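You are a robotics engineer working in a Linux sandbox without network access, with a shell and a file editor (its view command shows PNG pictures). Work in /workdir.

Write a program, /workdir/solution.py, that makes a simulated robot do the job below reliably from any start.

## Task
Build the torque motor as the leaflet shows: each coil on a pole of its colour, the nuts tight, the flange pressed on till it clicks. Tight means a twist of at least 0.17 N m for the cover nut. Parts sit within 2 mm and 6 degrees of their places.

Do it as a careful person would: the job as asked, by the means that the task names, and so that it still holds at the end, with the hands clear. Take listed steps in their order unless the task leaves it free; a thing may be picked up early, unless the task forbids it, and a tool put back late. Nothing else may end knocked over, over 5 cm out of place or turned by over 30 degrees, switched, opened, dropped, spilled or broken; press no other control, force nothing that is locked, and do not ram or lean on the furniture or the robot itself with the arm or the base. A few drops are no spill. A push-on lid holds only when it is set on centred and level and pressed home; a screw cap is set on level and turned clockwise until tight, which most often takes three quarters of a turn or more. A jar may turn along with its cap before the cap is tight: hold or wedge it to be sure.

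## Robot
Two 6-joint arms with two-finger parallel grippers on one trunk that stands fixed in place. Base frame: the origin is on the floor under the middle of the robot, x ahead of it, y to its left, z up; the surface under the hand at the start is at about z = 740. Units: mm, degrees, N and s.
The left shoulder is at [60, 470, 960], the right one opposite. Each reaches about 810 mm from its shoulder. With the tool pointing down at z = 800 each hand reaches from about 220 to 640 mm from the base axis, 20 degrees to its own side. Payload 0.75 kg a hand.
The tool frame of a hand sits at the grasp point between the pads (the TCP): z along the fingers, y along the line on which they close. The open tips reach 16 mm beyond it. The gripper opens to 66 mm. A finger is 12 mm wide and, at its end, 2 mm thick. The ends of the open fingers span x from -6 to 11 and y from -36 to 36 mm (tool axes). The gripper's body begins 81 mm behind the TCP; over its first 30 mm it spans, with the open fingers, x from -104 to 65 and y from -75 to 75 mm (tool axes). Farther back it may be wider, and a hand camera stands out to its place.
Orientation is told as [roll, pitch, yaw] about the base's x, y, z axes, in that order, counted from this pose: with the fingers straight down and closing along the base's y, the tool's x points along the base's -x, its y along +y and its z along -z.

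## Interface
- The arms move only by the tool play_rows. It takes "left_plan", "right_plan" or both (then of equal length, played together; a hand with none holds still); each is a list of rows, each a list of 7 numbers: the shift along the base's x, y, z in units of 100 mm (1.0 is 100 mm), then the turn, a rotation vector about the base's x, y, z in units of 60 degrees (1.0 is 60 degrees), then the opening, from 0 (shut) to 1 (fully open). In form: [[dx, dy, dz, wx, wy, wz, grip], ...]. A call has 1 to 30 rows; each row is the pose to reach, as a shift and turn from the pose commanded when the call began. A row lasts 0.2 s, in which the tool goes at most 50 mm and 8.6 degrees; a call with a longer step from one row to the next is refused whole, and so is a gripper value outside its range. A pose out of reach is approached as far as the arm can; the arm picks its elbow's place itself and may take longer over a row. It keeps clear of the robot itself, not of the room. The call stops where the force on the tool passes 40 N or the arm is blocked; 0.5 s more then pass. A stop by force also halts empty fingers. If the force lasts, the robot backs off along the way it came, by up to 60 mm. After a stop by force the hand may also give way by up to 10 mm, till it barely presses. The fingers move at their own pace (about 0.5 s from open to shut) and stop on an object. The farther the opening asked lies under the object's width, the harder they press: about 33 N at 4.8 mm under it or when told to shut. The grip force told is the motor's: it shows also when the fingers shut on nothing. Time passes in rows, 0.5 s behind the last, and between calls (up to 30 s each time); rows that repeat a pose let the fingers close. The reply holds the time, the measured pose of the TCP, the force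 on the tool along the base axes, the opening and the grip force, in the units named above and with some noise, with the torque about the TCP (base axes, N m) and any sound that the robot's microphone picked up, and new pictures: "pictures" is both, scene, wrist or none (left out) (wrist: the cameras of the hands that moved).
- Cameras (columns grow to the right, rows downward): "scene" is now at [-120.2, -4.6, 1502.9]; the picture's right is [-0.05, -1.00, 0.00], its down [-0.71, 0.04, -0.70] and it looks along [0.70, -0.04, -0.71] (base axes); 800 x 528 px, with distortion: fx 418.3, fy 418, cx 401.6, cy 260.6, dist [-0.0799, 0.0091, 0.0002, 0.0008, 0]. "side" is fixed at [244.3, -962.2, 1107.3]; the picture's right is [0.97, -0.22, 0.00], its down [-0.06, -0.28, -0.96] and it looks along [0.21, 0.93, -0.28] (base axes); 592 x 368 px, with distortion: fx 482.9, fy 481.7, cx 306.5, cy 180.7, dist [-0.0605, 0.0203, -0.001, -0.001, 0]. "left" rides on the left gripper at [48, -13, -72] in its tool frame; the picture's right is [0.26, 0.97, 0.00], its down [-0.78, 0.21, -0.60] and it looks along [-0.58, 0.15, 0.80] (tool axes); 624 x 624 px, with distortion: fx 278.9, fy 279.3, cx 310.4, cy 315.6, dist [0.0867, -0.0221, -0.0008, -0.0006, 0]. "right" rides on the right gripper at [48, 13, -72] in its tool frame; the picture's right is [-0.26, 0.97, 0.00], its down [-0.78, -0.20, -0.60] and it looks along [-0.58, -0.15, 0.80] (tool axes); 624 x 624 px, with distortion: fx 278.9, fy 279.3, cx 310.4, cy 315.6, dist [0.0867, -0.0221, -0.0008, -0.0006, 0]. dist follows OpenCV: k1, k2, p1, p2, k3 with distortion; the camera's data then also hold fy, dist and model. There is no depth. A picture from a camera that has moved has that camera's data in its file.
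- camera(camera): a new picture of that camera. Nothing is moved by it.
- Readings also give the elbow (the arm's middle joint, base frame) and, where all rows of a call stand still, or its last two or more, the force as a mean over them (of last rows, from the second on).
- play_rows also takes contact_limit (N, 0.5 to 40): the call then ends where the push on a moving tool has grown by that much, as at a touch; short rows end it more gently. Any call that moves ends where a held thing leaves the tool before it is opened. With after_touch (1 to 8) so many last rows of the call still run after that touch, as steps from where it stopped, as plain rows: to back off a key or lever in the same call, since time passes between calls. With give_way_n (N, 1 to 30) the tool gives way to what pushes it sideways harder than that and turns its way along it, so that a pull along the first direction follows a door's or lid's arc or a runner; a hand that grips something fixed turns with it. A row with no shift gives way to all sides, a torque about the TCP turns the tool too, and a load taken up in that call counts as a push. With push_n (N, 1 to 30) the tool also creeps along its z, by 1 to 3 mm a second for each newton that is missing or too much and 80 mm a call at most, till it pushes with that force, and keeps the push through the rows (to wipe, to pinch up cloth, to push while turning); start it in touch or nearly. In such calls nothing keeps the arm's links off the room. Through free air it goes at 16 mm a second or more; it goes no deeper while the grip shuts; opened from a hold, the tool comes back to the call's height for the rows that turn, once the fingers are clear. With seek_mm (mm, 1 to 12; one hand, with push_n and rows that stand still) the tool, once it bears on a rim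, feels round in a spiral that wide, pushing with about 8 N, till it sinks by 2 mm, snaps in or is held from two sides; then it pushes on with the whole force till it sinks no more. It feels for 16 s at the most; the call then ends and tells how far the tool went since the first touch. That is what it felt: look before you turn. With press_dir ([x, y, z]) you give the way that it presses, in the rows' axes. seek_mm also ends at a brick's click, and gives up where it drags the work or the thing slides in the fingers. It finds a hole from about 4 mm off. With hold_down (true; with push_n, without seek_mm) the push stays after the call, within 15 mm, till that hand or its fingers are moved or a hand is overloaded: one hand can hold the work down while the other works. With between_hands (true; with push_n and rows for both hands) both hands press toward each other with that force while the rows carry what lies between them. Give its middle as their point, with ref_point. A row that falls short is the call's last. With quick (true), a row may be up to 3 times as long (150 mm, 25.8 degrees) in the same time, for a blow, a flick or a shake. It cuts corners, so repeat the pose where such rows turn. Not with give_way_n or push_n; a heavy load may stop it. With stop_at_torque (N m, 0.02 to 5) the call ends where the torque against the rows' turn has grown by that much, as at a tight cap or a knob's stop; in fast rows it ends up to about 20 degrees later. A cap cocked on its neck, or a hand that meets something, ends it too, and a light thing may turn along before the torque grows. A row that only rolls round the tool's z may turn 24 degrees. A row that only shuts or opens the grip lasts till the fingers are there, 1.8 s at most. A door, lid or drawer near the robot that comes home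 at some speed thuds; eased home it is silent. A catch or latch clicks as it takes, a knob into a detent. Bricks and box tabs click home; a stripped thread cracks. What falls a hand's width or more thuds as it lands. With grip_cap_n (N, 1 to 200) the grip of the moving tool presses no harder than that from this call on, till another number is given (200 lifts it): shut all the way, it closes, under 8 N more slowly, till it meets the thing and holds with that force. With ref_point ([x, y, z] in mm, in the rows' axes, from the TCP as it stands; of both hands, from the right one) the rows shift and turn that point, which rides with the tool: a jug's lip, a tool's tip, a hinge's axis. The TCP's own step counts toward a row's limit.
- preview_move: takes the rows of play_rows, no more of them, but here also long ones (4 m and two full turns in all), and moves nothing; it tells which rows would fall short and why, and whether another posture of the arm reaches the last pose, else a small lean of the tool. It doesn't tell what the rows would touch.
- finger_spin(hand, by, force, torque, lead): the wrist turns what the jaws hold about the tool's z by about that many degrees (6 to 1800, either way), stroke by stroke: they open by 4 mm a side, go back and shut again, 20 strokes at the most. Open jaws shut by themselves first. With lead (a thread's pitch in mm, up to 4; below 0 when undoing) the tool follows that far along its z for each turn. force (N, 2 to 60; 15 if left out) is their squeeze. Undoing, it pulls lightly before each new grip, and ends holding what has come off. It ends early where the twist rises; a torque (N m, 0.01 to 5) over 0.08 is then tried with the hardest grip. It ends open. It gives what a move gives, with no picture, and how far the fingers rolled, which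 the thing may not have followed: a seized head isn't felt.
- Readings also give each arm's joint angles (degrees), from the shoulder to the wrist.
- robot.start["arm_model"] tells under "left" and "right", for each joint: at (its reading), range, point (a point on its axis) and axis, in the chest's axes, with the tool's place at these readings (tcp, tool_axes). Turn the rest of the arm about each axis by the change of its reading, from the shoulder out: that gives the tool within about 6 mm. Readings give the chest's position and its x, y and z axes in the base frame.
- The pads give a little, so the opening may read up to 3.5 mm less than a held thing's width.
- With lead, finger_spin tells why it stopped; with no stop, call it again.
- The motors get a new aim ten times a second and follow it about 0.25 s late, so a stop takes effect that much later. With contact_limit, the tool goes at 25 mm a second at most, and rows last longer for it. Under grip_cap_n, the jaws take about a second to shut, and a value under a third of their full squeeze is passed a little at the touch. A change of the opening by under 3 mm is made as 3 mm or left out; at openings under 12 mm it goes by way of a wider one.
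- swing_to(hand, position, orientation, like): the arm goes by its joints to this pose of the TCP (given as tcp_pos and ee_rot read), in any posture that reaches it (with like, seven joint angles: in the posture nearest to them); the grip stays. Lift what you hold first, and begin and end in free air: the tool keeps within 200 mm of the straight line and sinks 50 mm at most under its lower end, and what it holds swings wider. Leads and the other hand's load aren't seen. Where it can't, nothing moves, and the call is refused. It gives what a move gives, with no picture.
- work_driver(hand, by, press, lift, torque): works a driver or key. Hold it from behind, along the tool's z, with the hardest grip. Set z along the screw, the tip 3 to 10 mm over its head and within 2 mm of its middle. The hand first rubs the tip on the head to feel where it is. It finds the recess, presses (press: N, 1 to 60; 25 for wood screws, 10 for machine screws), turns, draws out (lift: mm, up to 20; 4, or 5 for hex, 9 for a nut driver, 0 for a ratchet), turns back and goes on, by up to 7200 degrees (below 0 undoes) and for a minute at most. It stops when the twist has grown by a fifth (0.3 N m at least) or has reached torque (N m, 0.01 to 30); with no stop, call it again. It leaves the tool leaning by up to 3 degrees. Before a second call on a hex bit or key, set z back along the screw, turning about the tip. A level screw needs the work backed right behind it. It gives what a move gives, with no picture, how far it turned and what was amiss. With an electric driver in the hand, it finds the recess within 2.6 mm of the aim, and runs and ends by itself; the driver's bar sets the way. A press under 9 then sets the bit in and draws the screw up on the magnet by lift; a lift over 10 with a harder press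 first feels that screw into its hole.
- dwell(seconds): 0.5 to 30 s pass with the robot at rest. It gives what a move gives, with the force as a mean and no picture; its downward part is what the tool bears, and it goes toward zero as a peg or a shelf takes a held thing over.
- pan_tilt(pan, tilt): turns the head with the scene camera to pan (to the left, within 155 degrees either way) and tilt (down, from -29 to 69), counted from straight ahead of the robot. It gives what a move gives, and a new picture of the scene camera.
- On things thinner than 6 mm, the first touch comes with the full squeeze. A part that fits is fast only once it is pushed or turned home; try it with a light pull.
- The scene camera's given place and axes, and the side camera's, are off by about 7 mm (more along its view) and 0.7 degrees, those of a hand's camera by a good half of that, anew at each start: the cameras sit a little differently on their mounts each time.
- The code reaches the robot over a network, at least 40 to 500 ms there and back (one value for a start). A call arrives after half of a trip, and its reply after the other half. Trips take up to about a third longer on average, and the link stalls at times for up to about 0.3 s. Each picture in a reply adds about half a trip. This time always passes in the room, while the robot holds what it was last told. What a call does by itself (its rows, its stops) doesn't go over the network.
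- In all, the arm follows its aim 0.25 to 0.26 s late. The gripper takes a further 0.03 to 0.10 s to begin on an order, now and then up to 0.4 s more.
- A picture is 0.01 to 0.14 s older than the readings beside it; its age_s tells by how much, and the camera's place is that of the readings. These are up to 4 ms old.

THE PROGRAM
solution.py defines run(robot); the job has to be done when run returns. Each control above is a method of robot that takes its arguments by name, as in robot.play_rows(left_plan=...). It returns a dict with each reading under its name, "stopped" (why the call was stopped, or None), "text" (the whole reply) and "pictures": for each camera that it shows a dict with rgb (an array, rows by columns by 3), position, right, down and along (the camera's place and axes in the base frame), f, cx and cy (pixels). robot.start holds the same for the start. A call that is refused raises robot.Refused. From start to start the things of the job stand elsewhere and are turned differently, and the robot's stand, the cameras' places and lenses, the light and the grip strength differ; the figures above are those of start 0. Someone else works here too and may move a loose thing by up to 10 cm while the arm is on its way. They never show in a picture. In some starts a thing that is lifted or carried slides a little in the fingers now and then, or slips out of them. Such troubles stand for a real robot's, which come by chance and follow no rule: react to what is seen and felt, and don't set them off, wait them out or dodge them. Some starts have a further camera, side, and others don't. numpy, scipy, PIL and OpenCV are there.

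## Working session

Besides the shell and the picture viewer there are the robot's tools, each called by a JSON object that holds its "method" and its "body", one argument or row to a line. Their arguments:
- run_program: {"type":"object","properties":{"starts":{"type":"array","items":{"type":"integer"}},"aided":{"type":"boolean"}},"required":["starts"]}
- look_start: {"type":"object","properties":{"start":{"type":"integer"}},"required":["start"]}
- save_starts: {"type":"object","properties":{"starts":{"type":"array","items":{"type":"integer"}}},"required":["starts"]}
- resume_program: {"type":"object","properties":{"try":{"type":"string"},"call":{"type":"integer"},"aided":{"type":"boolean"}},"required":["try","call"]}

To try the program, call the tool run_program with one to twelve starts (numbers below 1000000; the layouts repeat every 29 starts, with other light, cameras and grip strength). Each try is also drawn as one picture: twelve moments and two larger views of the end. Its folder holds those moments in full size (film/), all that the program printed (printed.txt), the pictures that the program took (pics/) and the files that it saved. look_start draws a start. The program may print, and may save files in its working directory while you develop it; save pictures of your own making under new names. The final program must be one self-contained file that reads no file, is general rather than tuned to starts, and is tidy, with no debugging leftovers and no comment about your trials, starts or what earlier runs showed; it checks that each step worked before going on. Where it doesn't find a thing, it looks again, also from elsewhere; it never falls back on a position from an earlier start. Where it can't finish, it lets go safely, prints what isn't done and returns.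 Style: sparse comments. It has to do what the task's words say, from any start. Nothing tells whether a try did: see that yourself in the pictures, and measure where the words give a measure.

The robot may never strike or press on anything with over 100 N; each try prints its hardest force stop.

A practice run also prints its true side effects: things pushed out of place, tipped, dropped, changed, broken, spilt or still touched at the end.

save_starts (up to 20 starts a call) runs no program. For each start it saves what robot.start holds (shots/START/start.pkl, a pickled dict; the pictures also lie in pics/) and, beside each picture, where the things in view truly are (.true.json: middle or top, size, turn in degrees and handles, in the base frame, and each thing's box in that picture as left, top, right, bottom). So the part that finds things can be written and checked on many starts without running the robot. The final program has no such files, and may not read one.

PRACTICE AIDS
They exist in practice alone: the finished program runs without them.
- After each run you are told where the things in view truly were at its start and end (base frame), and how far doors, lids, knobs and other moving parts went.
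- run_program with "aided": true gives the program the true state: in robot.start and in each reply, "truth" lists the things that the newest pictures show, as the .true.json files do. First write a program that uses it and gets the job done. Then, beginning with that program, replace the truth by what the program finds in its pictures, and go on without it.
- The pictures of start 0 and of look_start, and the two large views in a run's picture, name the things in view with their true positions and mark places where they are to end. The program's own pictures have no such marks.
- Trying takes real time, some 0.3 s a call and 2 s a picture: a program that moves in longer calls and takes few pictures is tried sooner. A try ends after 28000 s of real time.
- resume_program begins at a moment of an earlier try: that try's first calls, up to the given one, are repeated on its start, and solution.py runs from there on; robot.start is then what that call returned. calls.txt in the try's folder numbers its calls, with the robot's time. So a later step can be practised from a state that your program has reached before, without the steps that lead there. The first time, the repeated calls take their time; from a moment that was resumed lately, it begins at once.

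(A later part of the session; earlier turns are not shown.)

```bash
cd /workdir && cat dev/src/20_vision.py dev/src/25_parts.py
```

```text
# ---------------------------------------------------------------- pictures and shapes

def sample(image, uv):
    flat = np.ascontiguousarray(uv, np.float32).reshape(-1, 2)
    padded = np.resize(flat, (len(flat) // 1000 + 1, 1000, 2))
    values = cv2.remap(image, padded, None, cv2.INTER_LINEAR, borderMode=cv2.BORDER_CONSTANT)
    return values.reshape(-1, *image.shape[2:])[:len(flat)].reshape(*uv.shape[:-1], *image.shape[2:])


def grid(*axes):
    return np.stack(np.meshgrid(*axes, indexing='ij'), -1).reshape(-1, len(axes))


def circle(r, z, n=24):
    a = (np.arange(n) + 0.5) * 2 * np.pi / n
    return np.c_[r * np.cos(a), r * np.sin(a), np.full(n, z)]


def span(reach, step):
    return np.arange(-int(reach / step), int(reach / step) + 1) * float(step)


def grain_of(lab):
    """Per pixel, the direction of its edge as a doubled angle, with a length of up to 1."""
    gx, gy = (cv2.Sobel(lab, -1, dx, 1 - dx, scale=1 / 8) for dx in (1, 0))
    xx, yy, xy = (cv2.GaussianBlur((a * b).sum(2), (0, 0), 0.8) for a, b in ((gx, gx), (gy, gy), (gx, gy)))
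    return np.dstack([xx - yy, 2 * xy]) / (xx + yy + 6)[..., None]


class Picture:
    """A camera picture with its lens, its pose (R, t) and the pixels that nothing of the robot hides."""

    def __init__(self, data):
        self.focal = np.array([data['f'], data.get('fy', data['f'])])
        self.centre = np.array([data['cx'], data['cy']])
        self.lens = np.array(data.get('dist', np.zeros(5)), float)
        self.R = Rotation.from_matrix(np.array([data['right'], data['down'], data['along']]).T).as_matrix()
        self.t = np.array(data['position'], float)
        self.lab = cv2.GaussianBlur(cv2.cvtColor(np.asarray(data['rgb'], np.float32) / 255, cv2.COLOR_RGB2Lab), (0, 0), 0.7)
        self.free = np.pad(np.ones(np.array(self.lab.shape[:2]) - 8, np.float32), 4)
        self.grain = grain_of(self.lab)
        self.blurred = {0: self.grain}

    def distort(self, x):
        k1, k2, p1, p2, k3 = self.lens
        a, b = x[..., 0], x[..., 1]
        r2 = np.minimum(a * a + b * b, 3.0)
        gain = 1 + r2 * (k1 + r2 * (k2 + r2 * k3))
        bent = [a * gain + 2 * p1 * a * b + p2 * (r2 + 2 * a * a), b * gain + p1 * (r2 + 2 * b * b) + 2 * p2 * a * b]
        return np.stack(bent, -1) * self.focal + self.centre

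    def project(self, P):
        X = (P - self.t) @ self.R
        return self.distort(X[..., :2] / np.maximum(X[..., 2:], 1.0))

    def blank(self, P):
        """Takes the outline of these points out of what may be looked at."""
        mask = np.zeros(self.free.shape, np.uint8)
        pixels = self.project(P[(P - self.t) @ self.R[:, 2] > 12]).round().astype(np.int32)
        cv2.fillConvexPoly(mask, cv2.convexHull(pixels), 1)
        self.free[cv2.dilate(mask, np.ones((9, 9))) > 0] = 0

    def colour(self, P):
        """The name of the colour that most of these points have."""
        uv = self.project(P)
        lab = sample(self.lab, uv)[sample(self.free, uv) > 0.99]
        if len(lab) < 4:
            return None
        light, a, b = np.median(lab, 0)
        if np.hypot(a, b) < 16:
            return 'dark' if light < 55 else 'pale'
        return ['green', 'blue', 'red', 'orange', 'yellow', 'green'][np.digitize(deg(np.arctan2(b, a)), [-140, -30, 53, 80, 116])]

    def outline(self, P, T):
        """Pixels and unit normals of edge points P with tangents T."""
        uv = self.project(P)
        d = self.project(P + 0.1 * T) - uv
        return uv, d[..., ::-1] * [1, -1] / (norm(d, axis=-1, keepdims=True) + 1e-9)

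    def agreement(self, uv, normals, blur=0):
        """Per point, how well the picture's edges run the expected way: 1 along, 0 no edge, -1 across."""
        if blur not in self.blurred:
            self.blurred[blur] = cv2.GaussianBlur(self.grain, (0, 0), blur)
        x, y = normals[..., 0], normals[..., 1]
        grain = sample(self.blurred[blur], uv)
        return (grain[..., 0] * (x * x - y * y) + grain[..., 1] * 2 * x * y) * sample(self.free, uv)

    def edges(self, uv, normals, reach):
        """Shift along each normal to the best colour edge, and that edge's strength."""
        steps = np.arange(-reach - 1, reach + 1.01, 0.5)
        across = uv[:, None] + steps[:, None] * normals[:, None]
        along = normals[:, None, ::-1] * [1, -1]
        profile = sum(sample(self.lab, across + k * along) for k in (-1, 0, 1)) / 3
        slope, steps = norm(profile[:, 2:] - profile[:, :-2], axis=2), steps[1:-1]
        peak = (slope[:, 1:-1] >= slope[:, :-2]) & (slope[:, 1:-1] > slope[:, 2:])
        merit = peak * np.sqrt(slope[:, 1:-1]) * np.exp(-0.5 * (steps[1:-1] / reach) ** 2)
        k, i = merit.argmax(1) + 1, np.arange(len(uv))
        a, b, c = slope[i, k - 1], slope[i, k], slope[i, k + 1]
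        return steps[k] + 0.5 * np.clip(0.5 * (a - c) / np.minimum(a - 2 * b + c, -1e-6), -1, 1), b * peak.any(1)


def hidden(P, eye, solids):
    """Which points lie behind upright cylinders (x, y, radius, bottom, top)."""
    x, y, r, z0, z1 = np.reshape(solids, (-1, 5)).T
    d = eye - P
    ox, oy, dz = P[:, :1] - x, P[:, 1:2] - y, np.where(np.abs(d[:, 2:]) < 1e-6, 1e-6, d[:, 2:])
    a, b = (d[:, :2] ** 2).sum(1, keepdims=True) + 1e-9, ox * d[:, :1] + oy * d[:, 1:2]
    root = np.sqrt(np.maximum(b * b - a * (ox * ox + oy * oy - (r - 0.15) ** 2), 0))
    za, zb = (z0 + 0.15 - P[:, 2:]) / dz, (z1 - 0.15 - P[:, 2:]) / dz
    near = np.maximum(np.maximum((-b - root) / a, np.minimum(za, zb)), 0)
    return (np.minimum(np.minimum((-b + root) / a, np.maximum(za, zb)), 1) > near).any(1)


class Shape:
    """Upright cylinders (x, y, radius, bottom, top) and the circles (x, y, radius, height) that show on them."""

    def __init__(self, solids=(), circles=(), spacing=2.5, masks=()):
        self.solids, self.circles, self.spacing = list(solids), list(circles), spacing
        self.masks = self.solids + list(masks)

    def points(self, eye):
        """Edge points seen from `eye`, with their tangents."""
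        P, T = [], []
        for x, y, r, z in self.circles:
            rim = circle(1, 0, int(np.clip(2 * np.pi * r / self.spacing, 8, 120)))
            P.append(r * rim + [x, y, z])
            T.append(np.cross(UP, rim))
        for x, y, r, z0, z1 in self.solids:
            d = eye[:2] - [x, y]
            heights = np.arange(z0 + 2, z1 - 1.5, self.spacing)
            for sign in (-1, 1) if norm(d) > 1.2 * r else ():
                P.append(polar(r, bearing_of(d) + sign * np.arccos(r / norm(d))) + [x, y, 0] + heights[:, None] * UP)
                T.append(np.tile(UP, (len(heights), 1)))
        P, T = np.vstack(P), np.vstack(T)
        seen = ~hidden(P, eye, self.masks)
        return P[seen], T[seen]


def placed(picture, shape, R, t):
    P, T = shape.points((picture.t - t) @ R)
    return P @ R.T + t, T @ R.T


def search(picture, shape, R, t, shifts, blur=0):
    """How well the shape's edges show with it shifted by each of `shifts`."""
    P, T = placed(picture, shape, R, t)
    uv, normals = picture.outline(P, T)
    scores = [picture.agreement(picture.project(P + part[:, None]), normals, blur).mean(1)
              for part in np.array_split(shifts, len(shifts) * len(P) // 40000 + 1)]
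    return np.concatenate(scores)


class Fit:
    """A shape's pose refined on the picture's edges; `doubt` is the prior spread (mm, degrees) along `axes`."""

    def __init__(self, picture, shape, R, t, doubt, axes=EYE, reaches=(4, 3, 2, 2), pivot=(0, 0, 0)):
        basis = np.kron(np.eye(2), axes) * np.r_[doubt[:3], rad(doubt[3:])]
        total = np.zeros(6)
        self.R, self.t, self.support, self.count, self.in_view = R, t, 0.0, 0, 0.0
        for reach in reaches:
            P, T = placed(picture, shape, self.R, self.t)
            uv, normals = picture.outline(P, T)
            free = sample(picture.free, uv) > 0.99
            if free.sum() < 12:
                self.support = 0.0
                return
            P, uv, normals = P[free], uv[free], normals[free]
            shift, strength = picture.edges(uv, normals, reach)
            middle = self.t + self.R @ pivot
            moves = np.stack([((picture.project(P + 0.05 * e) - uv) * normals).sum(1) / 0.05 for e in EYE], 1)
            J = np.c_[moves, np.cross(P - middle, moves)]
            A, step = J @ basis, np.zeros(6)
            for _ in range(5):
                miss = shift - A @ step
                weight = np.clip(strength / 4 - 0.4, 0, 1) / (1 + (miss / (reach / 4)) ** 2) ** 2 / (reach / 4) ** 2
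                step = np.linalg.solve(A.T @ (A * weight[:, None]) + np.eye(6), A.T @ (weight * shift) - total)
            total += step
            move = basis @ step
            self.R = turn(move[3:]) @ self.R
            self.t = middle + move[:3] - self.R @ pivot
            self.support, self.count = np.mean((np.abs(miss) < 0.8) & (strength > 2.5)), len(P)
            self.in_view = free.mean()
            self.information = J.T @ (J * weight[:, None])


def round_things(picture, height, radii, middle, reach, cell, most):
    """Places on the table around `middle` where level circles of these radii show at this height, best first."""
    xs, ys = (x + span(reach, cell) for x in middle[:2])
    uv = picture.project(grid(xs, ys, [TABLE + height])).reshape(len(xs), len(ys), 2)
    grain = grain_of(sample(picture.lab, uv)) * cv2.erode(sample(picture.free, uv), np.ones((3, 3)))[..., None]
    x, y = np.meshgrid(*[span(max(radii) + 3 * cell, cell)] * 2)
    ring = sum(np.exp(-0.5 * ((np.hypot(x, y) - r) / (0.8 * cell)) ** 2) for r in radii)
    waves = [ring * wave(2 * np.arctan2(y, x)) / ring.sum() for wave in (np.cos, np.sin)]
    score = sum(cv2.filter2D(grain[..., k], -1, waves[k], borderType=cv2.BORDER_CONSTANT) for k in (0, 1))
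    i, j = np.nonzero((score == cv2.dilate(score, np.ones((9, 9)))) & (score > 0.3))
    return [np.array([xs[i[k]], ys[j[k]], TABLE]) for k in np.argsort(-score[i, j])[:most]]


# ---------------------------------------------------------------- the parts

def rings(*sizes, at=(0, 0)):
    return [(at[0], at[1], *size) for size in sizes]


def on_table(xy):
    return np.array([xy[0], xy[1], TABLE])


POLES = [polar(46, k * np.pi / 3) for k in range(6)]
STUDS = [polar(70, np.pi / 2 + k * 2 * np.pi / 3) for k in range(3)]
CENTRE = np.zeros(3)


@dataclass(eq=False)
class Kind:
    """A kind of part. Heights count from its foot; `gates` and `seat` from the table."""
    name: str
    shape: Shape
    face: tuple     # height and radii of the circles seen from above
    tints: list     # radius, height and possible colours of rings on it
    body: list      # radius, bottom and top of the cylinders that it fills
    width: float    # between the pads
    grip: float     # height at which it is gripped
    gates: tuple    # heights of its foot where it meets something that it slides onto
    seat: float     # height of its foot where the sliding ends
    top: tuple      # radius and height at which the fingertips can press it down
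    weight: float = 0.3
    slide: float = 0.0  # the last of the way, which it slides by itself

    @property
    def radius(self):
        return max(r for r, _, _ in self.body)

    @property
    def height(self):
        return max(top for _, _, top in self.body)

    def solids(self, t, margin=0.0):
        return [(t[0], t[1], r + margin, t[2] + z0, t[2] + z1) for r, z0, z1 in self.body]


COIL_SHAPE = Shape(rings((14.5, 2, 22)), rings((15, 23.5), (8.12, 23.05), (15, 0.4), *[(14.6, z) for z in (3.15, 7.75, 16.25, 21)]),
                   1.8, rings((14.85, 21.8, 22.7)))
COLOURS = {'red': ('red',), 'yellow': ('yellow', 'orange'), 'blue': ('blue',)}
COILS = [Kind(colour + ' coil', COIL_SHAPE, (23.5, (15, 8.15)), [(10.5, 23.5, shades), (13, 23.5, shades)], [(15, 0, 24)],
              width=30, grip=15, gates=(41,), seat=16, top=(10, 24), slide=12) for colour, shades in COLOURS.items()]
BEARING = Kind('ball bearing', Shape((), rings((15.9, 9.1), (13.25, 10), (9.1, 10), (6.45, 8.85)), 1.5),
               (9.5, (15.9, 13.25, 9.1, 6.45)), [(11.2, 10, ('red', 'orange')), (4, 5, ('green', 'dark', 'pale'))], [(16, 0, 10)],
               width=32, grip=8, gates=(65.5,), seat=44, top=(10, 10))
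ROTOR = Kind('magnet rotor', Shape((), rings((58, 7.65), (55.4, 7.7), (31.3, 7.7), (20, 35.7), (11, 42.5)), 2.5,
                                   rings((21, 8, 35), (12, 35, 42))),
             (7.7, (58, 55.4, 31.3)), [(45, 7.7, ('dark', 'pale'))], [(58, 0, 8), (21, 8, 36), (12, 36, 43)],
             width=42, grip=22, gates=(65.5, 55.5), seat=44, top=(14, 36), weight=2.4)
COVER = Kind('motor cover', Shape(rings((27.9, 6, 19)), rings((82, 5.3), (27.9, 5.9), (27.9, 19.5), (21.8, 19.5))),
             (19.5, (27.9, 21.8)), [(25, 19.5, ('dark', 'pale'))], [(82, 0, 6), (28, 6, 20)],
             width=56, grip=14, gates=(80, 73), seat=56, top=(23.5, 20), weight=1.0)
BRASS = ('yellow', 'orange', 'pale')
NUT = Kind('cover nut', Shape(rings((12.1, 8.2, 18.2), (7.45, 0, 8.2)), rings((12.1, 18.2), (3.15, 18.3), (12.1, 8.2), (7.45, 0.2)), 1.2),
           (18.2, (12.1, 3.15)), [(6, 18.2, BRASS), (9.5, 18.2, BRASS)], [(7.5, 0, 8), (12.5, 8, 19)],
           width=25, grip=13, gates=(73,), seat=67.5, top=(6, 18.3))
FLANGE = Kind('output flange', Shape(rings((27, 0, 14.1)), rings((27, 14.1), (27, 6.7), (27, 0.5)), 2),
              (14.1, (27,)), [(r, 14.1, ('red', 'orange', 'yellow')) for r in (8, 24)], [(27, 0, 15)],
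              width=54, grip=9, gates=(86.5,), seat=82, top=(7, 14.2), weight=0.8)
COVER_HOLES = Shape((), [(*stud[:2], 3.45, 4.9) for stud in STUDS], 1.2, rings((28, 6, 20)))
NUT_TIGHT, FLANGE_HOME = 61.3, 80.8


@dataclass(eq=False)
class Part:
    """A part that stands on the table; only the cover has a yaw."""
    kind: Kind
    t: np.ndarray
    yaw: float = 0.0


def refine(picture, shape, near, shifts):
    """The fit of an upright shape at the best of the shifts from a place."""
    best = near + shifts[search(picture, shape, EYE, near, shifts).argmax()]
    return Fit(picture, shape, EYE, best, [2, 2, 3, 0.6, 0.6, 0.01])


def locate(picture, kind, near, reach):
    return refine(picture, kind.shape, on_table(near), grid(span(reach, 1), span(reach, 1), [-3, 0, 3] if reach > 5 else [0]))


def looks_like(picture, kind, fit, least):
    return fit.support > least and all(picture.colour(fit.t + circle(r, z) @ fit.R.T) in shades for r, z, shades in kind.tints)


def scan(picture, middle, reach):
    """The parts that a picture shows on the table around `middle`."""
    found, parts = [], []
    for kinds, most in ((COILS, 10), ([NUT], 8), ([BEARING], 3), ([FLANGE], 3), ([ROTOR], 2), ([COVER], 2)):
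        for t in round_things(picture, *kinds[0].face, middle, reach, 1.5, most):
            fit = locate(picture, kinds[0], t, 3)
            if fit.in_view > 0.55:
                found += [(fit.support, Part(kind, on_table(fit.t))) for kind in kinds if looks_like(picture, kind, fit, 0.6)]
    for _, part in sorted(found, key=lambda f: -f[0]):
        if not any(overlap(part, other) for other in parts):
            parts.append(part)
    return parts


def overlap(a, b):
    return norm(a.t - b.t) < 0.8 * (a.kind.radius + b.kind.radius)


def cover_yaw(picture, fit):
    """The turn about its axis that makes the cover's holes match the picture."""
    yaws = rad(np.arange(0, 120, 0.5))
    scores = [search(picture, COVER_HOLES, fit.R @ turn(UP * yaw), fit.t, np.zeros((1, 3)))[0] for yaw in yaws]
    return fit.R @ turn(UP * yaws[np.argmax(scores)])
```

```bash
cd /workdir && cat dev/src/30_hand.py dev/src/40_motor.py dev/src/50_plan.py
```

```text
# ---------------------------------------------------------------- hand cameras

class Fingers:
    """The two fingers in tool axes; y counts outward from the pad."""
    LINES = np.array([[(8.84, 3.68, 13.19), (17.01, 20.84, -26.86)], [(4.09, 0.04, 16.58), (0.84, 0.12, 16.37)],
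                      [(-2.79, 0.34, 13.03), (-24.72, 6.47, -47.27)]])
    WEDGE = np.array([(7.7, 0, 16.8), (-2, 0, 16.8), (7.9, 2.4, 16.8), (-2, 2.4, 16.8), (-27.3, 7.2, -54.3), (19.5, 5.7, -39),
                      (19.8, 26.7, -40.5), (-22, 26.7, -40.5)])
    KNUCKLE = np.array([(19.5, 5.7, -39), (19.8, 26.7, -40.5), (28.8, 5.7, -49), (26, 50, -47), (26, 90, -70), (-30, 90, -75),
                        (-18.6, 7.4, -59), (-27.3, 7.2, -54.3), (-25, 10, -85), (19.7, 28, -59.5)])

    def __init__(self, opening):
        self.opening = opening

    def both(self, P):
        return [(P + [0, self.opening / 2, 0]) * [1, sign, 1] for sign in (-1, 1)]

    def points(self, eye):
        P, T = [], []
        for sign, lines in zip((-1, 1), self.both(self.LINES)):
            for (a, b), n, way in zip(lines, (24, 6, 24), (-1, 1, 1)):
                P.append(np.linspace(a, b, n))
                T.append(np.tile((b - a) / norm(b - a) * sign * way, (n, 1)))
        return np.vstack(P), np.vstack(T)

    def blank(self, picture):
        """Takes the fingers out of a picture whose pose is given in tool axes."""
        for corners in self.both(self.WEDGE) + self.both(self.KNUCKLE):
            pairs = np.array(list(itertools.combinations(corners, 2)))
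            picture.blank(np.linspace(pairs[:, 0], pairs[:, 1], 12).reshape(-1, 3))

    def hull(self):
        """Points on the fingers and on the gripper's body."""
        edges = [np.linspace(self.WEDGE[a], self.WEDGE[b], 12) for a, b in ((0, 5), (1, 4), (2, 6), (3, 7))]
        faces = [(edges[a] + edges[b]) / 2 for a, b in ((0, 1), (2, 3))]
        body = [(x, y, -81) for x in (-30, 0, 30) for y in np.linspace(-75, 75, 9)]
        body += [(x, y, -81) for x in (-104, -70, 48, 65) for y in (-22, 0, 22)]
        return np.vstack(self.both(np.vstack(edges + faces)) + [body])


def find_mount(data, side, opening):
    """The hand camera's pose in tool axes, measured on the fingers' outline, and how well that fitted."""
    s = 1 if side == 'left' else -1
    picture, fingers = Picture(data), Fingers(opening)
    picture.R = Rotation.from_matrix([[0.256 * s, -0.7758, -0.5767], [0.9667, 0.2055 * s, 0.1528 * s],
                                      [0, -0.5966, 0.8025]]).as_matrix()
    picture.t = np.array([48.3, -12.8 * s, -72.5])
    P, T = fingers.points(picture.t)
    normals, shifts = picture.outline(P, T)[1], grid(*[span(12, 1)] * 3)
    shade = np.minimum(cv2.GaussianBlur(picture.lab[..., 0], (0, 0), 1.5), 45)
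    contrast = np.concatenate([(sample(shade, uv - 3 * normals) - sample(shade, uv + 3 * normals)).mean(1)
                               for uv in (picture.project(P + part[:, None]) for part in np.split(shifts, 25))])
    fit = Fit(picture, fingers, EYE, shifts[contrast.argmax()], [3, 3, 3, 0.25, 0.25, 0.25], pivot=picture.t)
    return fit.R.T @ picture.R, (picture.t - fit.t) @ fit.R, fit.support


GRIP_POINT = np.array([2.5, 0.0, 11.0])


def gripping(point, R):
    return point - R @ GRIP_POINT, R


def clearance(P, solids):
    """The least distance from points to upright cylinders."""
    x, y, r, z0, z1 = np.reshape(solids, (-1, 5)).T
    out, over = np.hypot(P[:, :1] - x, P[:, 1:2] - y) - r, P[:, 2:] - z1
    return (np.hypot(np.maximum(out, 0), np.maximum(over, 0)) + np.minimum(np.maximum(out, over), 0)).min(initial=99)


class Hand(Arm):
    """An arm with its camera and the part that it holds, whose pose (R, t) is kept in tool axes."""

    def __init__(self, link, side):
        super().__init__(link, side)
        self.mount = self.kind = self.held = self.origin = None
        self.measure_mount(link.reading['pictures'][side])

    def measure_mount(self, data):
        R, t, support = find_mount(data, self.side, self.opening)
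        if self.mount is None or support > self.mount_support:
            self.mount, self.mount_support = (R, t), support

    def look(self):
        self.play([], pictures='wrist')
        picture = Picture(self.link.reading['pictures'][self.side])
        picture.R, picture.t = self.mount
        Fingers(self.opening).blank(picture)
        picture.R, picture.t = self.R @ self.mount[0], self.P + self.R @ self.mount[1]
        picture.hand, picture.q, picture.tool = self, self.q, (self.P, self.R)
        return picture

    def efforts(self, point, opening, solids, lean, headings, rise, load=0.0, back=np.inf):
        """For each heading, how awkward it is to grip at `point` and to lift by `rise`; inf where it can't be done."""
        hull, costs = Fingers(opening).hull(), np.full(len(headings), np.inf)
        solids = np.array([s for s in solids if np.hypot(*(point[:2] - s[:2])) < 170 + s[2]])
        for i, heading in enumerate(headings):
            swing = abs(wrap(heading - self.outward(point)))
            if swing > rad(126):
                continue
            P, R = gripping(point, attitude(heading, lean))
            stretch = max(self.stretch(P, R), self.stretch(P + rise * UP, R))
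            if 215 < stretch < MOST_STRETCH and self.shoulder_room(P, R) > 1.2:
                body = hull @ R.T + P
                # The leaflet leans away from the line `back`.
                room = min(clearance(body, solids), (back + 0.45 * (body[:, 2] - TABLE) - body[:, 0]).min())
                if room > 0.5:
                    spare = MOST_STRAIN - self.strain(P, R, load)
                    costs[i] = (abs(deg(lean)) / 6 + max(0, stretch - 565) / 6 + 4 * max(0, 1.4 - spare) + 25 * max(0, 0.4 - spare)
                                + 3 * max(0, 5 - self.shoulder_room(P, R)) + 25 / min(room, 10) + swing)
        return costs

    def reaches(self, point, R):
        """Whether it gets there from above without straightening or winding up its wrist."""
        postures = (self.inverse(*self.above(gripping(point, R), rise)) for rise in (0, 45))
        return all(q is not None and q[4] > rad(12) and abs(q[3]) < rad(110) and abs(q[5]) < rad(165) for q in postures)

    def above(self, pose, rise):
        return self.raised(*pose, pose[0][2] + rise), pose[1]

    def foot(self):
        return self.P + self.R @ self.held[1]

    def carrying(self, point, R):
        """The pose near the attitude R in which the held part stands upright with its foot at `point`."""
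        R = righting(R @ self.held[0][:, 2]) @ R
        return point - R @ self.held[1], R

    def measure_held(self, picture):
        """Measures how the part sits between the fingers; a tilt of a degree is within what the picture can tell."""
        kind, R, t = self.kind, self.R @ self.held[0], self.foot()
        if not self.holds():
            raise Trouble(f'the {kind.name} is lost')
        shifts = grid(span(9, 1), [0], span(9, 1)) @ self.R.T
        t = t + shifts[search(picture, kind.shape, R, t, shifts).argmax()]
        fit = Fit(picture, kind.shape, R, t, [1.5, 0.7, 1.5, 1.5, 3, 0.01], axes=self.R, pivot=UP * kind.grip)
        if fit.support < 0.4:
            raise Trouble(f'the {kind.name} does not sit well in the fingers')
        tilt = rotvec(fit.R @ R.T)
        doubt = rad(1.2 if kind.radius < 20 else 0.3)
        self.held = self.R.T @ turn(tilt * max(0, 1 - doubt / (norm(tilt) + 1e-9))) @ R, (fit.t - self.P) @ self.R
        return fit

    def holds(self):
        return self.kind is not None and abs(self.opening - self.kind.width + 1) < 3.5

    def let_go(self):
        opening = max(self.opening + 6, 35)
        self.play([self.order(self.q)] if self.aim else [])
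        self.kind, self.held, self.load = None, None, 0.0
        self.play([], opening)


# ---------------------------------------------------------------- the motor and the arms' calibration

def stator_body():
    body = rings((82, 0, 16), (9, 16, 44), (6, 44, 65.5))
    for pole in POLES:
        body += rings((8, 16, 41), at=pole)
    for stud in STUDS:
        body += rings((5.5, 16, 56), (3, 56, 73), at=stud)
    return body


def stator_outline(poles):
    solids = rings((9, 16, 43.7), (6, 43.7, 64.9))
    circles = rings((81.8, 15.95), (81.8, 2), (9, 43.7), (6, 64.9))
    for pole in POLES if poles else ():
        solids += rings((7.95, 16, 40.5), at=pole)
        circles += rings((19.55, 16), (7.95, 40.5), at=pole)
    for stud in STUDS:
        solids += rings((5.4, 16, 55.5), (3, 55.5, 72), at=stud)
        circles += rings((5.4, 55.5), (2, 73.1), at=stud)
    return solids, circles


class Calibration:
    """Finds each arm's encoder offsets, and the stator's places (x, y, yaw), from what the hand cameras saw."""

    def __init__(self, hands):
        self.hands, self.sightings, self.places = hands, [], []

    def add(self, picture, fit, of_stator):
        spread = np.linalg.inv(fit.information + 1e-6 * np.eye(6)) * 4 + np.diag(np.r_[[0.7] * 3, rad([0.15] * 3)] ** 2)
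        rows = list(range(6)) if of_stator else [2, 3, 4]
        weights = np.linalg.cholesky(np.linalg.inv(spread[np.ix_(rows, rows)])).T @ np.eye(6)[rows]
        P, R = picture.tool
        self.sightings.append((picture.hand, picture.q, R.T @ fit.R, (fit.t - P) @ R, weights,
                               len(self.places) - 1 if of_stator else None))

    def solve(self):
        for _ in range(3):
            x = np.concatenate([hand.offsets for hand in self.hands] + self.places)
            prior = np.r_[np.full(12, 1 / rad(1.6)), np.zeros(len(x) - 12)]
            A, b = [np.diag(prior + 1e-4)], [-prior * x]
            for hand, q, R_seen, t_seen, weights, index in self.sightings:
                P, R, J = hand.true(q)
                place = np.zeros(3) if index is None else self.places[index]
                tilt = righting((R @ R_seen)[:, 2]).T if index is None else R @ R_seen @ turn(-UP * place[2])
                miss = weights @ np.r_[P + R @ t_seen - on_table(place), rotvec(tilt)]
                D, first = np.zeros((6, len(x))), 6 * self.hands.index(hand)
                D[:, first:first + 6] = np.vstack([J[:3] + np.cross(J[3:].T, R @ t_seen).T, J[3:]])
                if index is not None:
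                    D[[0, 1, 5], 12 + 3 * index + np.arange(3)] = -1
                trust = 1 / np.sqrt(1 + miss @ miss / 30)
                A.append(trust * weights @ D)
                b.append(-trust * miss)
            x = x + np.linalg.lstsq(np.vstack(A), np.concatenate(b), rcond=None)[0]
            for k, hand in enumerate(self.hands):
                hand.offsets = x[6 * k:6 * k + 6]
            self.places = list(x[12:].reshape(-1, 3))
        for hand in self.hands:
            hand.update()


class Motor:
    """The stator, where it stands, and the parts that sit on it as (kind, foot in its own axes)."""

    def __init__(self, calibration):
        self.calibration, self.fitted = calibration, []
        self.votes = np.zeros((len(POLES), len(COLOURS)))

    @property
    def t(self):
        return on_table(self.calibration.places[-1])

    @property
    def yaw(self):
        return self.calibration.places[-1][2]

    def at(self, point):
        return self.t + turn(UP * self.yaw) @ point

    def solids(self, but=None):
        own = stator_body() + [solid for kind, foot in self.fitted if foot is not but for solid in kind.solids(foot)]
        return [(*self.at([x, y, 0])[:2], r, TABLE + z0, TABLE + z1) for x, y, r, z0, z1 in own]

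    def has(self, kind):
        return sum(k is kind for k, _ in self.fitted)

    def shape(self, masks=(), but=None):
        """The edges that show well on the motor as far as it is built. The cover's plate is milky but hides nothing."""
        (solids, circles), masks = stator_outline(poles=not self.has(ROTOR)), rings((81.8, 0, 16)) + list(masks)
        showing = [COVER, NUT] if self.has(COVER) else [ROTOR] if self.has(ROTOR) else COILS + [BEARING]
        for kind, foot in self.fitted:
            if foot is not but:
                masks += [(x, y, r - 0.6, z0, z1 - 1) for x, y, r, z0, z1 in kind.solids(foot) if r < 80]
            if foot is not but and kind in showing:
                solids += [(*foot[:2], r, foot[2] + z0, foot[2] + z1) for _, _, r, z0, z1 in kind.shape.solids]
                circles += [(*foot[:2], r, foot[2] + z) for _, _, r, z in kind.shape.circles]
        return Shape(solids, circles, 3, masks)

    def find(self, picture, near, reach, cell=1.5):
        """The best fit of the motor within `reach` of a place, or None; its outline repeats every third of a turn."""
        shape, shifts, fits = self.shape(), grid(span(6, 3), span(6, 3), [0]), []
        yaws = rad(np.arange(-60, 60, 4)) + (self.yaw if self.calibration.places else 0)
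        for t in round_things(picture, 16, (81.8,), near, reach + 90, cell, 3):
            base = Fit(picture, Shape((), rings((81.8, 16), (81.8, 2)), 3, rings((81.8, 0, 16))), EYE, t, [6, 6, 6, 2, 2, 0.01],
                       reaches=(6, 4, 3))
            guesses = []
            for R in (base.R @ turn(UP * yaw) for yaw in yaws):
                scores = search(picture, shape, R, base.t, shifts, blur=2)
                guesses.append((scores.max(), R, base.t + shifts[scores.argmax()]))
            fits += [Fit(picture, shape, R, t, [4, 4, 4, 2, 2, 2], reaches=(8, 6, 4, 3, 2, 2))
                     for _, R, t in sorted(guesses, key=lambda g: -g[0])[:5]]
        fit = max(fits, key=lambda fit: fit.support * fit.in_view, default=None)
        return fit if fit and fit.support > (0.4 if self.has(COVER) else 0.48) else None

    def sight(self, picture, masks=()):
        """The motor's fit close to where it is known to be."""
        shape, R, t = self.shape(masks), turn(UP * self.yaw), self.t
        for shifts, blur in ((grid(span(6, 2), span(6, 2), span(4, 2)), 2), (grid(*[span(2, 1)] * 3), 0)):
            t = t + shifts[search(picture, shape, R, t, shifts, blur).argmax()]
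        return Fit(picture, shape, R, t, [1.5, 1.5, 1.5, 0.5, 0.5, 0.7], reaches=(4, 3, 2, 2), pivot=UP * 40)

    def note(self, picture, fit, leeway):
        """Learns from a fit; if it is off by more than `leeway`, the motor has moved."""
        if not self.calibration.places or norm((fit.t - self.t)[:2]) + 60 * abs(wrap(bearing_of(fit.R[:, 0]) - self.yaw)) > leeway:
            self.calibration.places.append(np.r_[fit.t[:2], bearing_of(fit.R[:, 0])])
        self.calibration.add(picture, fit, True)
        self.calibration.solve()

    def read_colours(self, picture, fit):
        for votes, pole in zip(self.votes, POLES):
            P = pole + circle(16.5, 16.2)
            P = P[~hidden(P, (picture.t - fit.t) @ fit.R, self.shape().masks)]
            colour = picture.colour(fit.t + P @ fit.R.T)
            votes += [colour in shades for shades in COLOURS.values()]

    def free_seats(self, kind):
        if kind in COILS:
            seats = [pole for pole, votes in zip(POLES, self.votes) if COILS[votes.argmax()] is kind]
        else:
            seats = STUDS if kind is NUT else [CENTRE]
        return [seat for seat in seats if not any(k is kind and norm((foot - seat)[:2]) < 5 for k, foot in self.fitted)]


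# ---------------------------------------------------------------- which hand does what, and how it leans

LEANS = rad([0, 8, 16, 22, 28, 34, 40, 45, 50])
HEADINGS = rad(np.arange(0, 360, 10))
HAND_OVER = 12.0


@dataclass
class Move:
    """One hand takes a part with the attitude `take` and brings it with the attitude `give` to a seat or a spot."""
    cost: float
    hand: Hand
    part: Part
    take: np.ndarray
    give: np.ndarray
    seat: np.ndarray = None
    spot: np.ndarray = None


class Planner:
    """Finds the easiest way to bring a part of one kind to one of its seats."""

    def __init__(self, work, kind, to_come=()):
        self.work, self.kind, self.motor = work, kind, work.motor
        self.solids, self.known = self.motor.solids() + list(to_come), {}

    def costs(self, hand, lean, t, shift=0.0, but=None):
        """Per heading, the effort of gripping the part with its foot at t."""
        kind, key = self.kind, (hand.side, lean, *t, shift, but)
            on_motor = t[2] > TABLE
            solids = self.solids + [s for p in self.work.loose if p is not but for s in p.kind.solids(p.t, 2)]
            opening = min(kind.width + (5 if on_motor else 12), FULL_OPEN)
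            rise = TABLE + kind.gates[0] + 8 - t[2] if on_motor else kind.height + 25 - kind.grip
            back = np.inf if on_motor else max(t[0] + kind.radius + 15, self.motor.t[0] + 95 - 0.15 * abs(t - self.motor.t)[1])
            self.known[key] = hand.efforts(t + kind.grip * UP, opening, solids, lean, HEADINGS + shift, rise, kind.weight, back)

    def pair(self, hand, lean, part, t, yaw=None):
        """The cheapest move of a part to t, turned to `yaw` (in thirds of a turn) if that is given; or None."""
        shift = 0.0 if yaw is None else yaw - part.yaw
        takes = self.costs(hand, lean, part.t, but=part)
        if not np.isfinite(takes).any():
            return None
        gives = self.costs(hand, lean, t, shift, but=part if t[2] == TABLE else None)
        total = takes[:, None] + gives
        if yaw is not None:
            k = np.arange(len(HEADINGS))
            total = np.where((k[:, None] - k) % 12 == 0, total, np.inf)
        while np.isfinite(total).any():
            i, j = np.unravel_index(total.argmin(), total.shape)
            take, give = attitude(HEADINGS[i], lean), attitude(HEADINGS[j] + shift, lean)
            if not hand.reaches(part.t + self.kind.grip * UP, take):
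                total[i] = takes[i] = np.inf
            elif not hand.reaches(t + self.kind.grip * UP, give):
                total[:, j] = gives[j] = np.inf
            else:
                return Move(total[i, j] + (hand is not self.work.busy), hand, part, take, give)
        return None

    def ease(self, part):
        """The least effort with which a part can be taken."""
        return min(self.costs(hand, lean, part.t, but=part).min() for hand in self.work.hands for lean in LEANS)

    def release(self, seat):
        return self.motor.at(seat + (self.kind.seat + self.kind.slide) * UP)

    def grips(self):
        """The ways to hold a part on a free seat as (effort, hand, lean, seat), easiest first."""
        grips = [(self.costs(hand, lean, self.release(seat)).min(), hand, lean, seat)
                 for hand, lean, seat in itertools.product(self.work.hands, LEANS, self.motor.free_seats(self.kind))]
        grips = sorted((grip for grip in grips if np.isfinite(grip[0])), key=lambda grip: grip[0])
        if not grips:
            raise Trouble(f'no hand reaches the seat of the {self.kind.name}')
        hardest = max((grip[3] for grip in grips), key=lambda seat: min(g[0] for g in grips if g[3] is seat))
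        return [grip for grip in grips if grip[3] is hardest or self.kind is not NUT]

    def direct(self, part, grips):
        moves = []
        for _, hand, lean, seat in grips:
            move = self.pair(hand, lean, part, self.release(seat), self.motor.yaw if self.kind is COVER else None)
            if move:
                move.seat = seat
                moves.append(move)
        return min(moves, key=lambda move: move.cost, default=None)

    def spots(self, part, hands):
        """Free places on the table, the roomiest and handiest first."""
        edge = self.work.table_edge
        others = [s for p in self.work.loose if p is not part for s in p.kind.solids(p.t)] + self.motor.solids()[:1]
        options = []
        for x, y in grid(*[np.arange(a, b, 12) for a, b in zip(edge.min(0), edge.max(0))]):
            t = on_table((x, y))
            room = clearance(t[None], others) - self.kind.radius
            if room > 14 and cv2.pointPolygonTest(edge, (x, y), True) > 0.7 * self.kind.radius:
                far = [norm((t - hand.shoulder)[:2]) for hand in hands]
                options.append((300 / min(room, 45) + sum(max(0, d - 520) / 12 + max(0, 330 - d) / 6 for d in far), t))
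        spots = []
        for _, t in sorted(options, key=lambda o: o[0]):
            spots += [t] if all(norm(t - spot) > 30 for spot in spots) else []
        return spots

    def relay(self, part, grips):
        """The cheapest move of a part to a spot from where it can be brought to its seat."""
        takers, moves = grips[:5], []
        for hand in self.work.hands:
            leans = [lean for lean in LEANS if np.isfinite(self.costs(hand, lean, part.t, but=part)).any()][:3]
            for t in self.spots(part, (hand, takers[0][1]))[:10] if leans else ():
                move = min(filter(None, (self.pair(hand, lean, part, t) for lean in leans)), key=lambda m: m.cost, default=None)
                after = move and self.direct(Part(part.kind, t, part.yaw + heading_of(move.give) - heading_of(move.take)), takers)
                if after:
                    move.spot, move.cost = t, 0.4 * move.cost + after.cost + HAND_OVER
                    moves.append(move)
        return min(moves, key=lambda move: move.cost, default=None)

    def best(self, parts, relay):
        """`relay` tells whether the part is set down on the way: 'never', 'always' or 'if easier'."""
        grips = self.grips()
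        moves = [] if relay == 'always' else list(filter(None, (self.direct(part, grips) for part in parts)))
        if not moves or relay != 'never' and min(move.cost for move in moves) > 2 * grips[0][0] + HAND_OVER + 3:
            moves += filter(None, (self.relay(part, grips) for part in parts))
        if not moves:
            raise Trouble(f'no way was found to bring the {self.kind.name} to its seat')
        return min(moves, key=lambda move: move.cost)


def widest_stroke(hands, point, solids):
    """The hand, lean and run of headings that turn a nut at `point` farthest with the least effort."""
    options = []
    for hand, lean in itertools.product(hands, LEANS):
        headings = hand.outward(point) + rad(np.arange(120, -121, -4))
        costs = hand.efforts(point, NUT.width + 10, solids, lean, headings, 8)
        fine = [cost < deg(lean) / 6 + 14 and hand.reaches(point, attitude(h, lean)) for cost, h in zip(costs, headings)]
        runs = [list(run) for good, run in itertools.groupby(range(len(fine)), fine.__getitem__) if good]
        run = max(runs, key=len, default=[])
        if len(run) > 4:
            options.append((400 / len(run) + costs[run].mean(), hand, lean, headings[run]))
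    if not options:
        raise Trouble('no hand can turn a nut')
    return min(options, key=lambda o: o[0])[1:]
```

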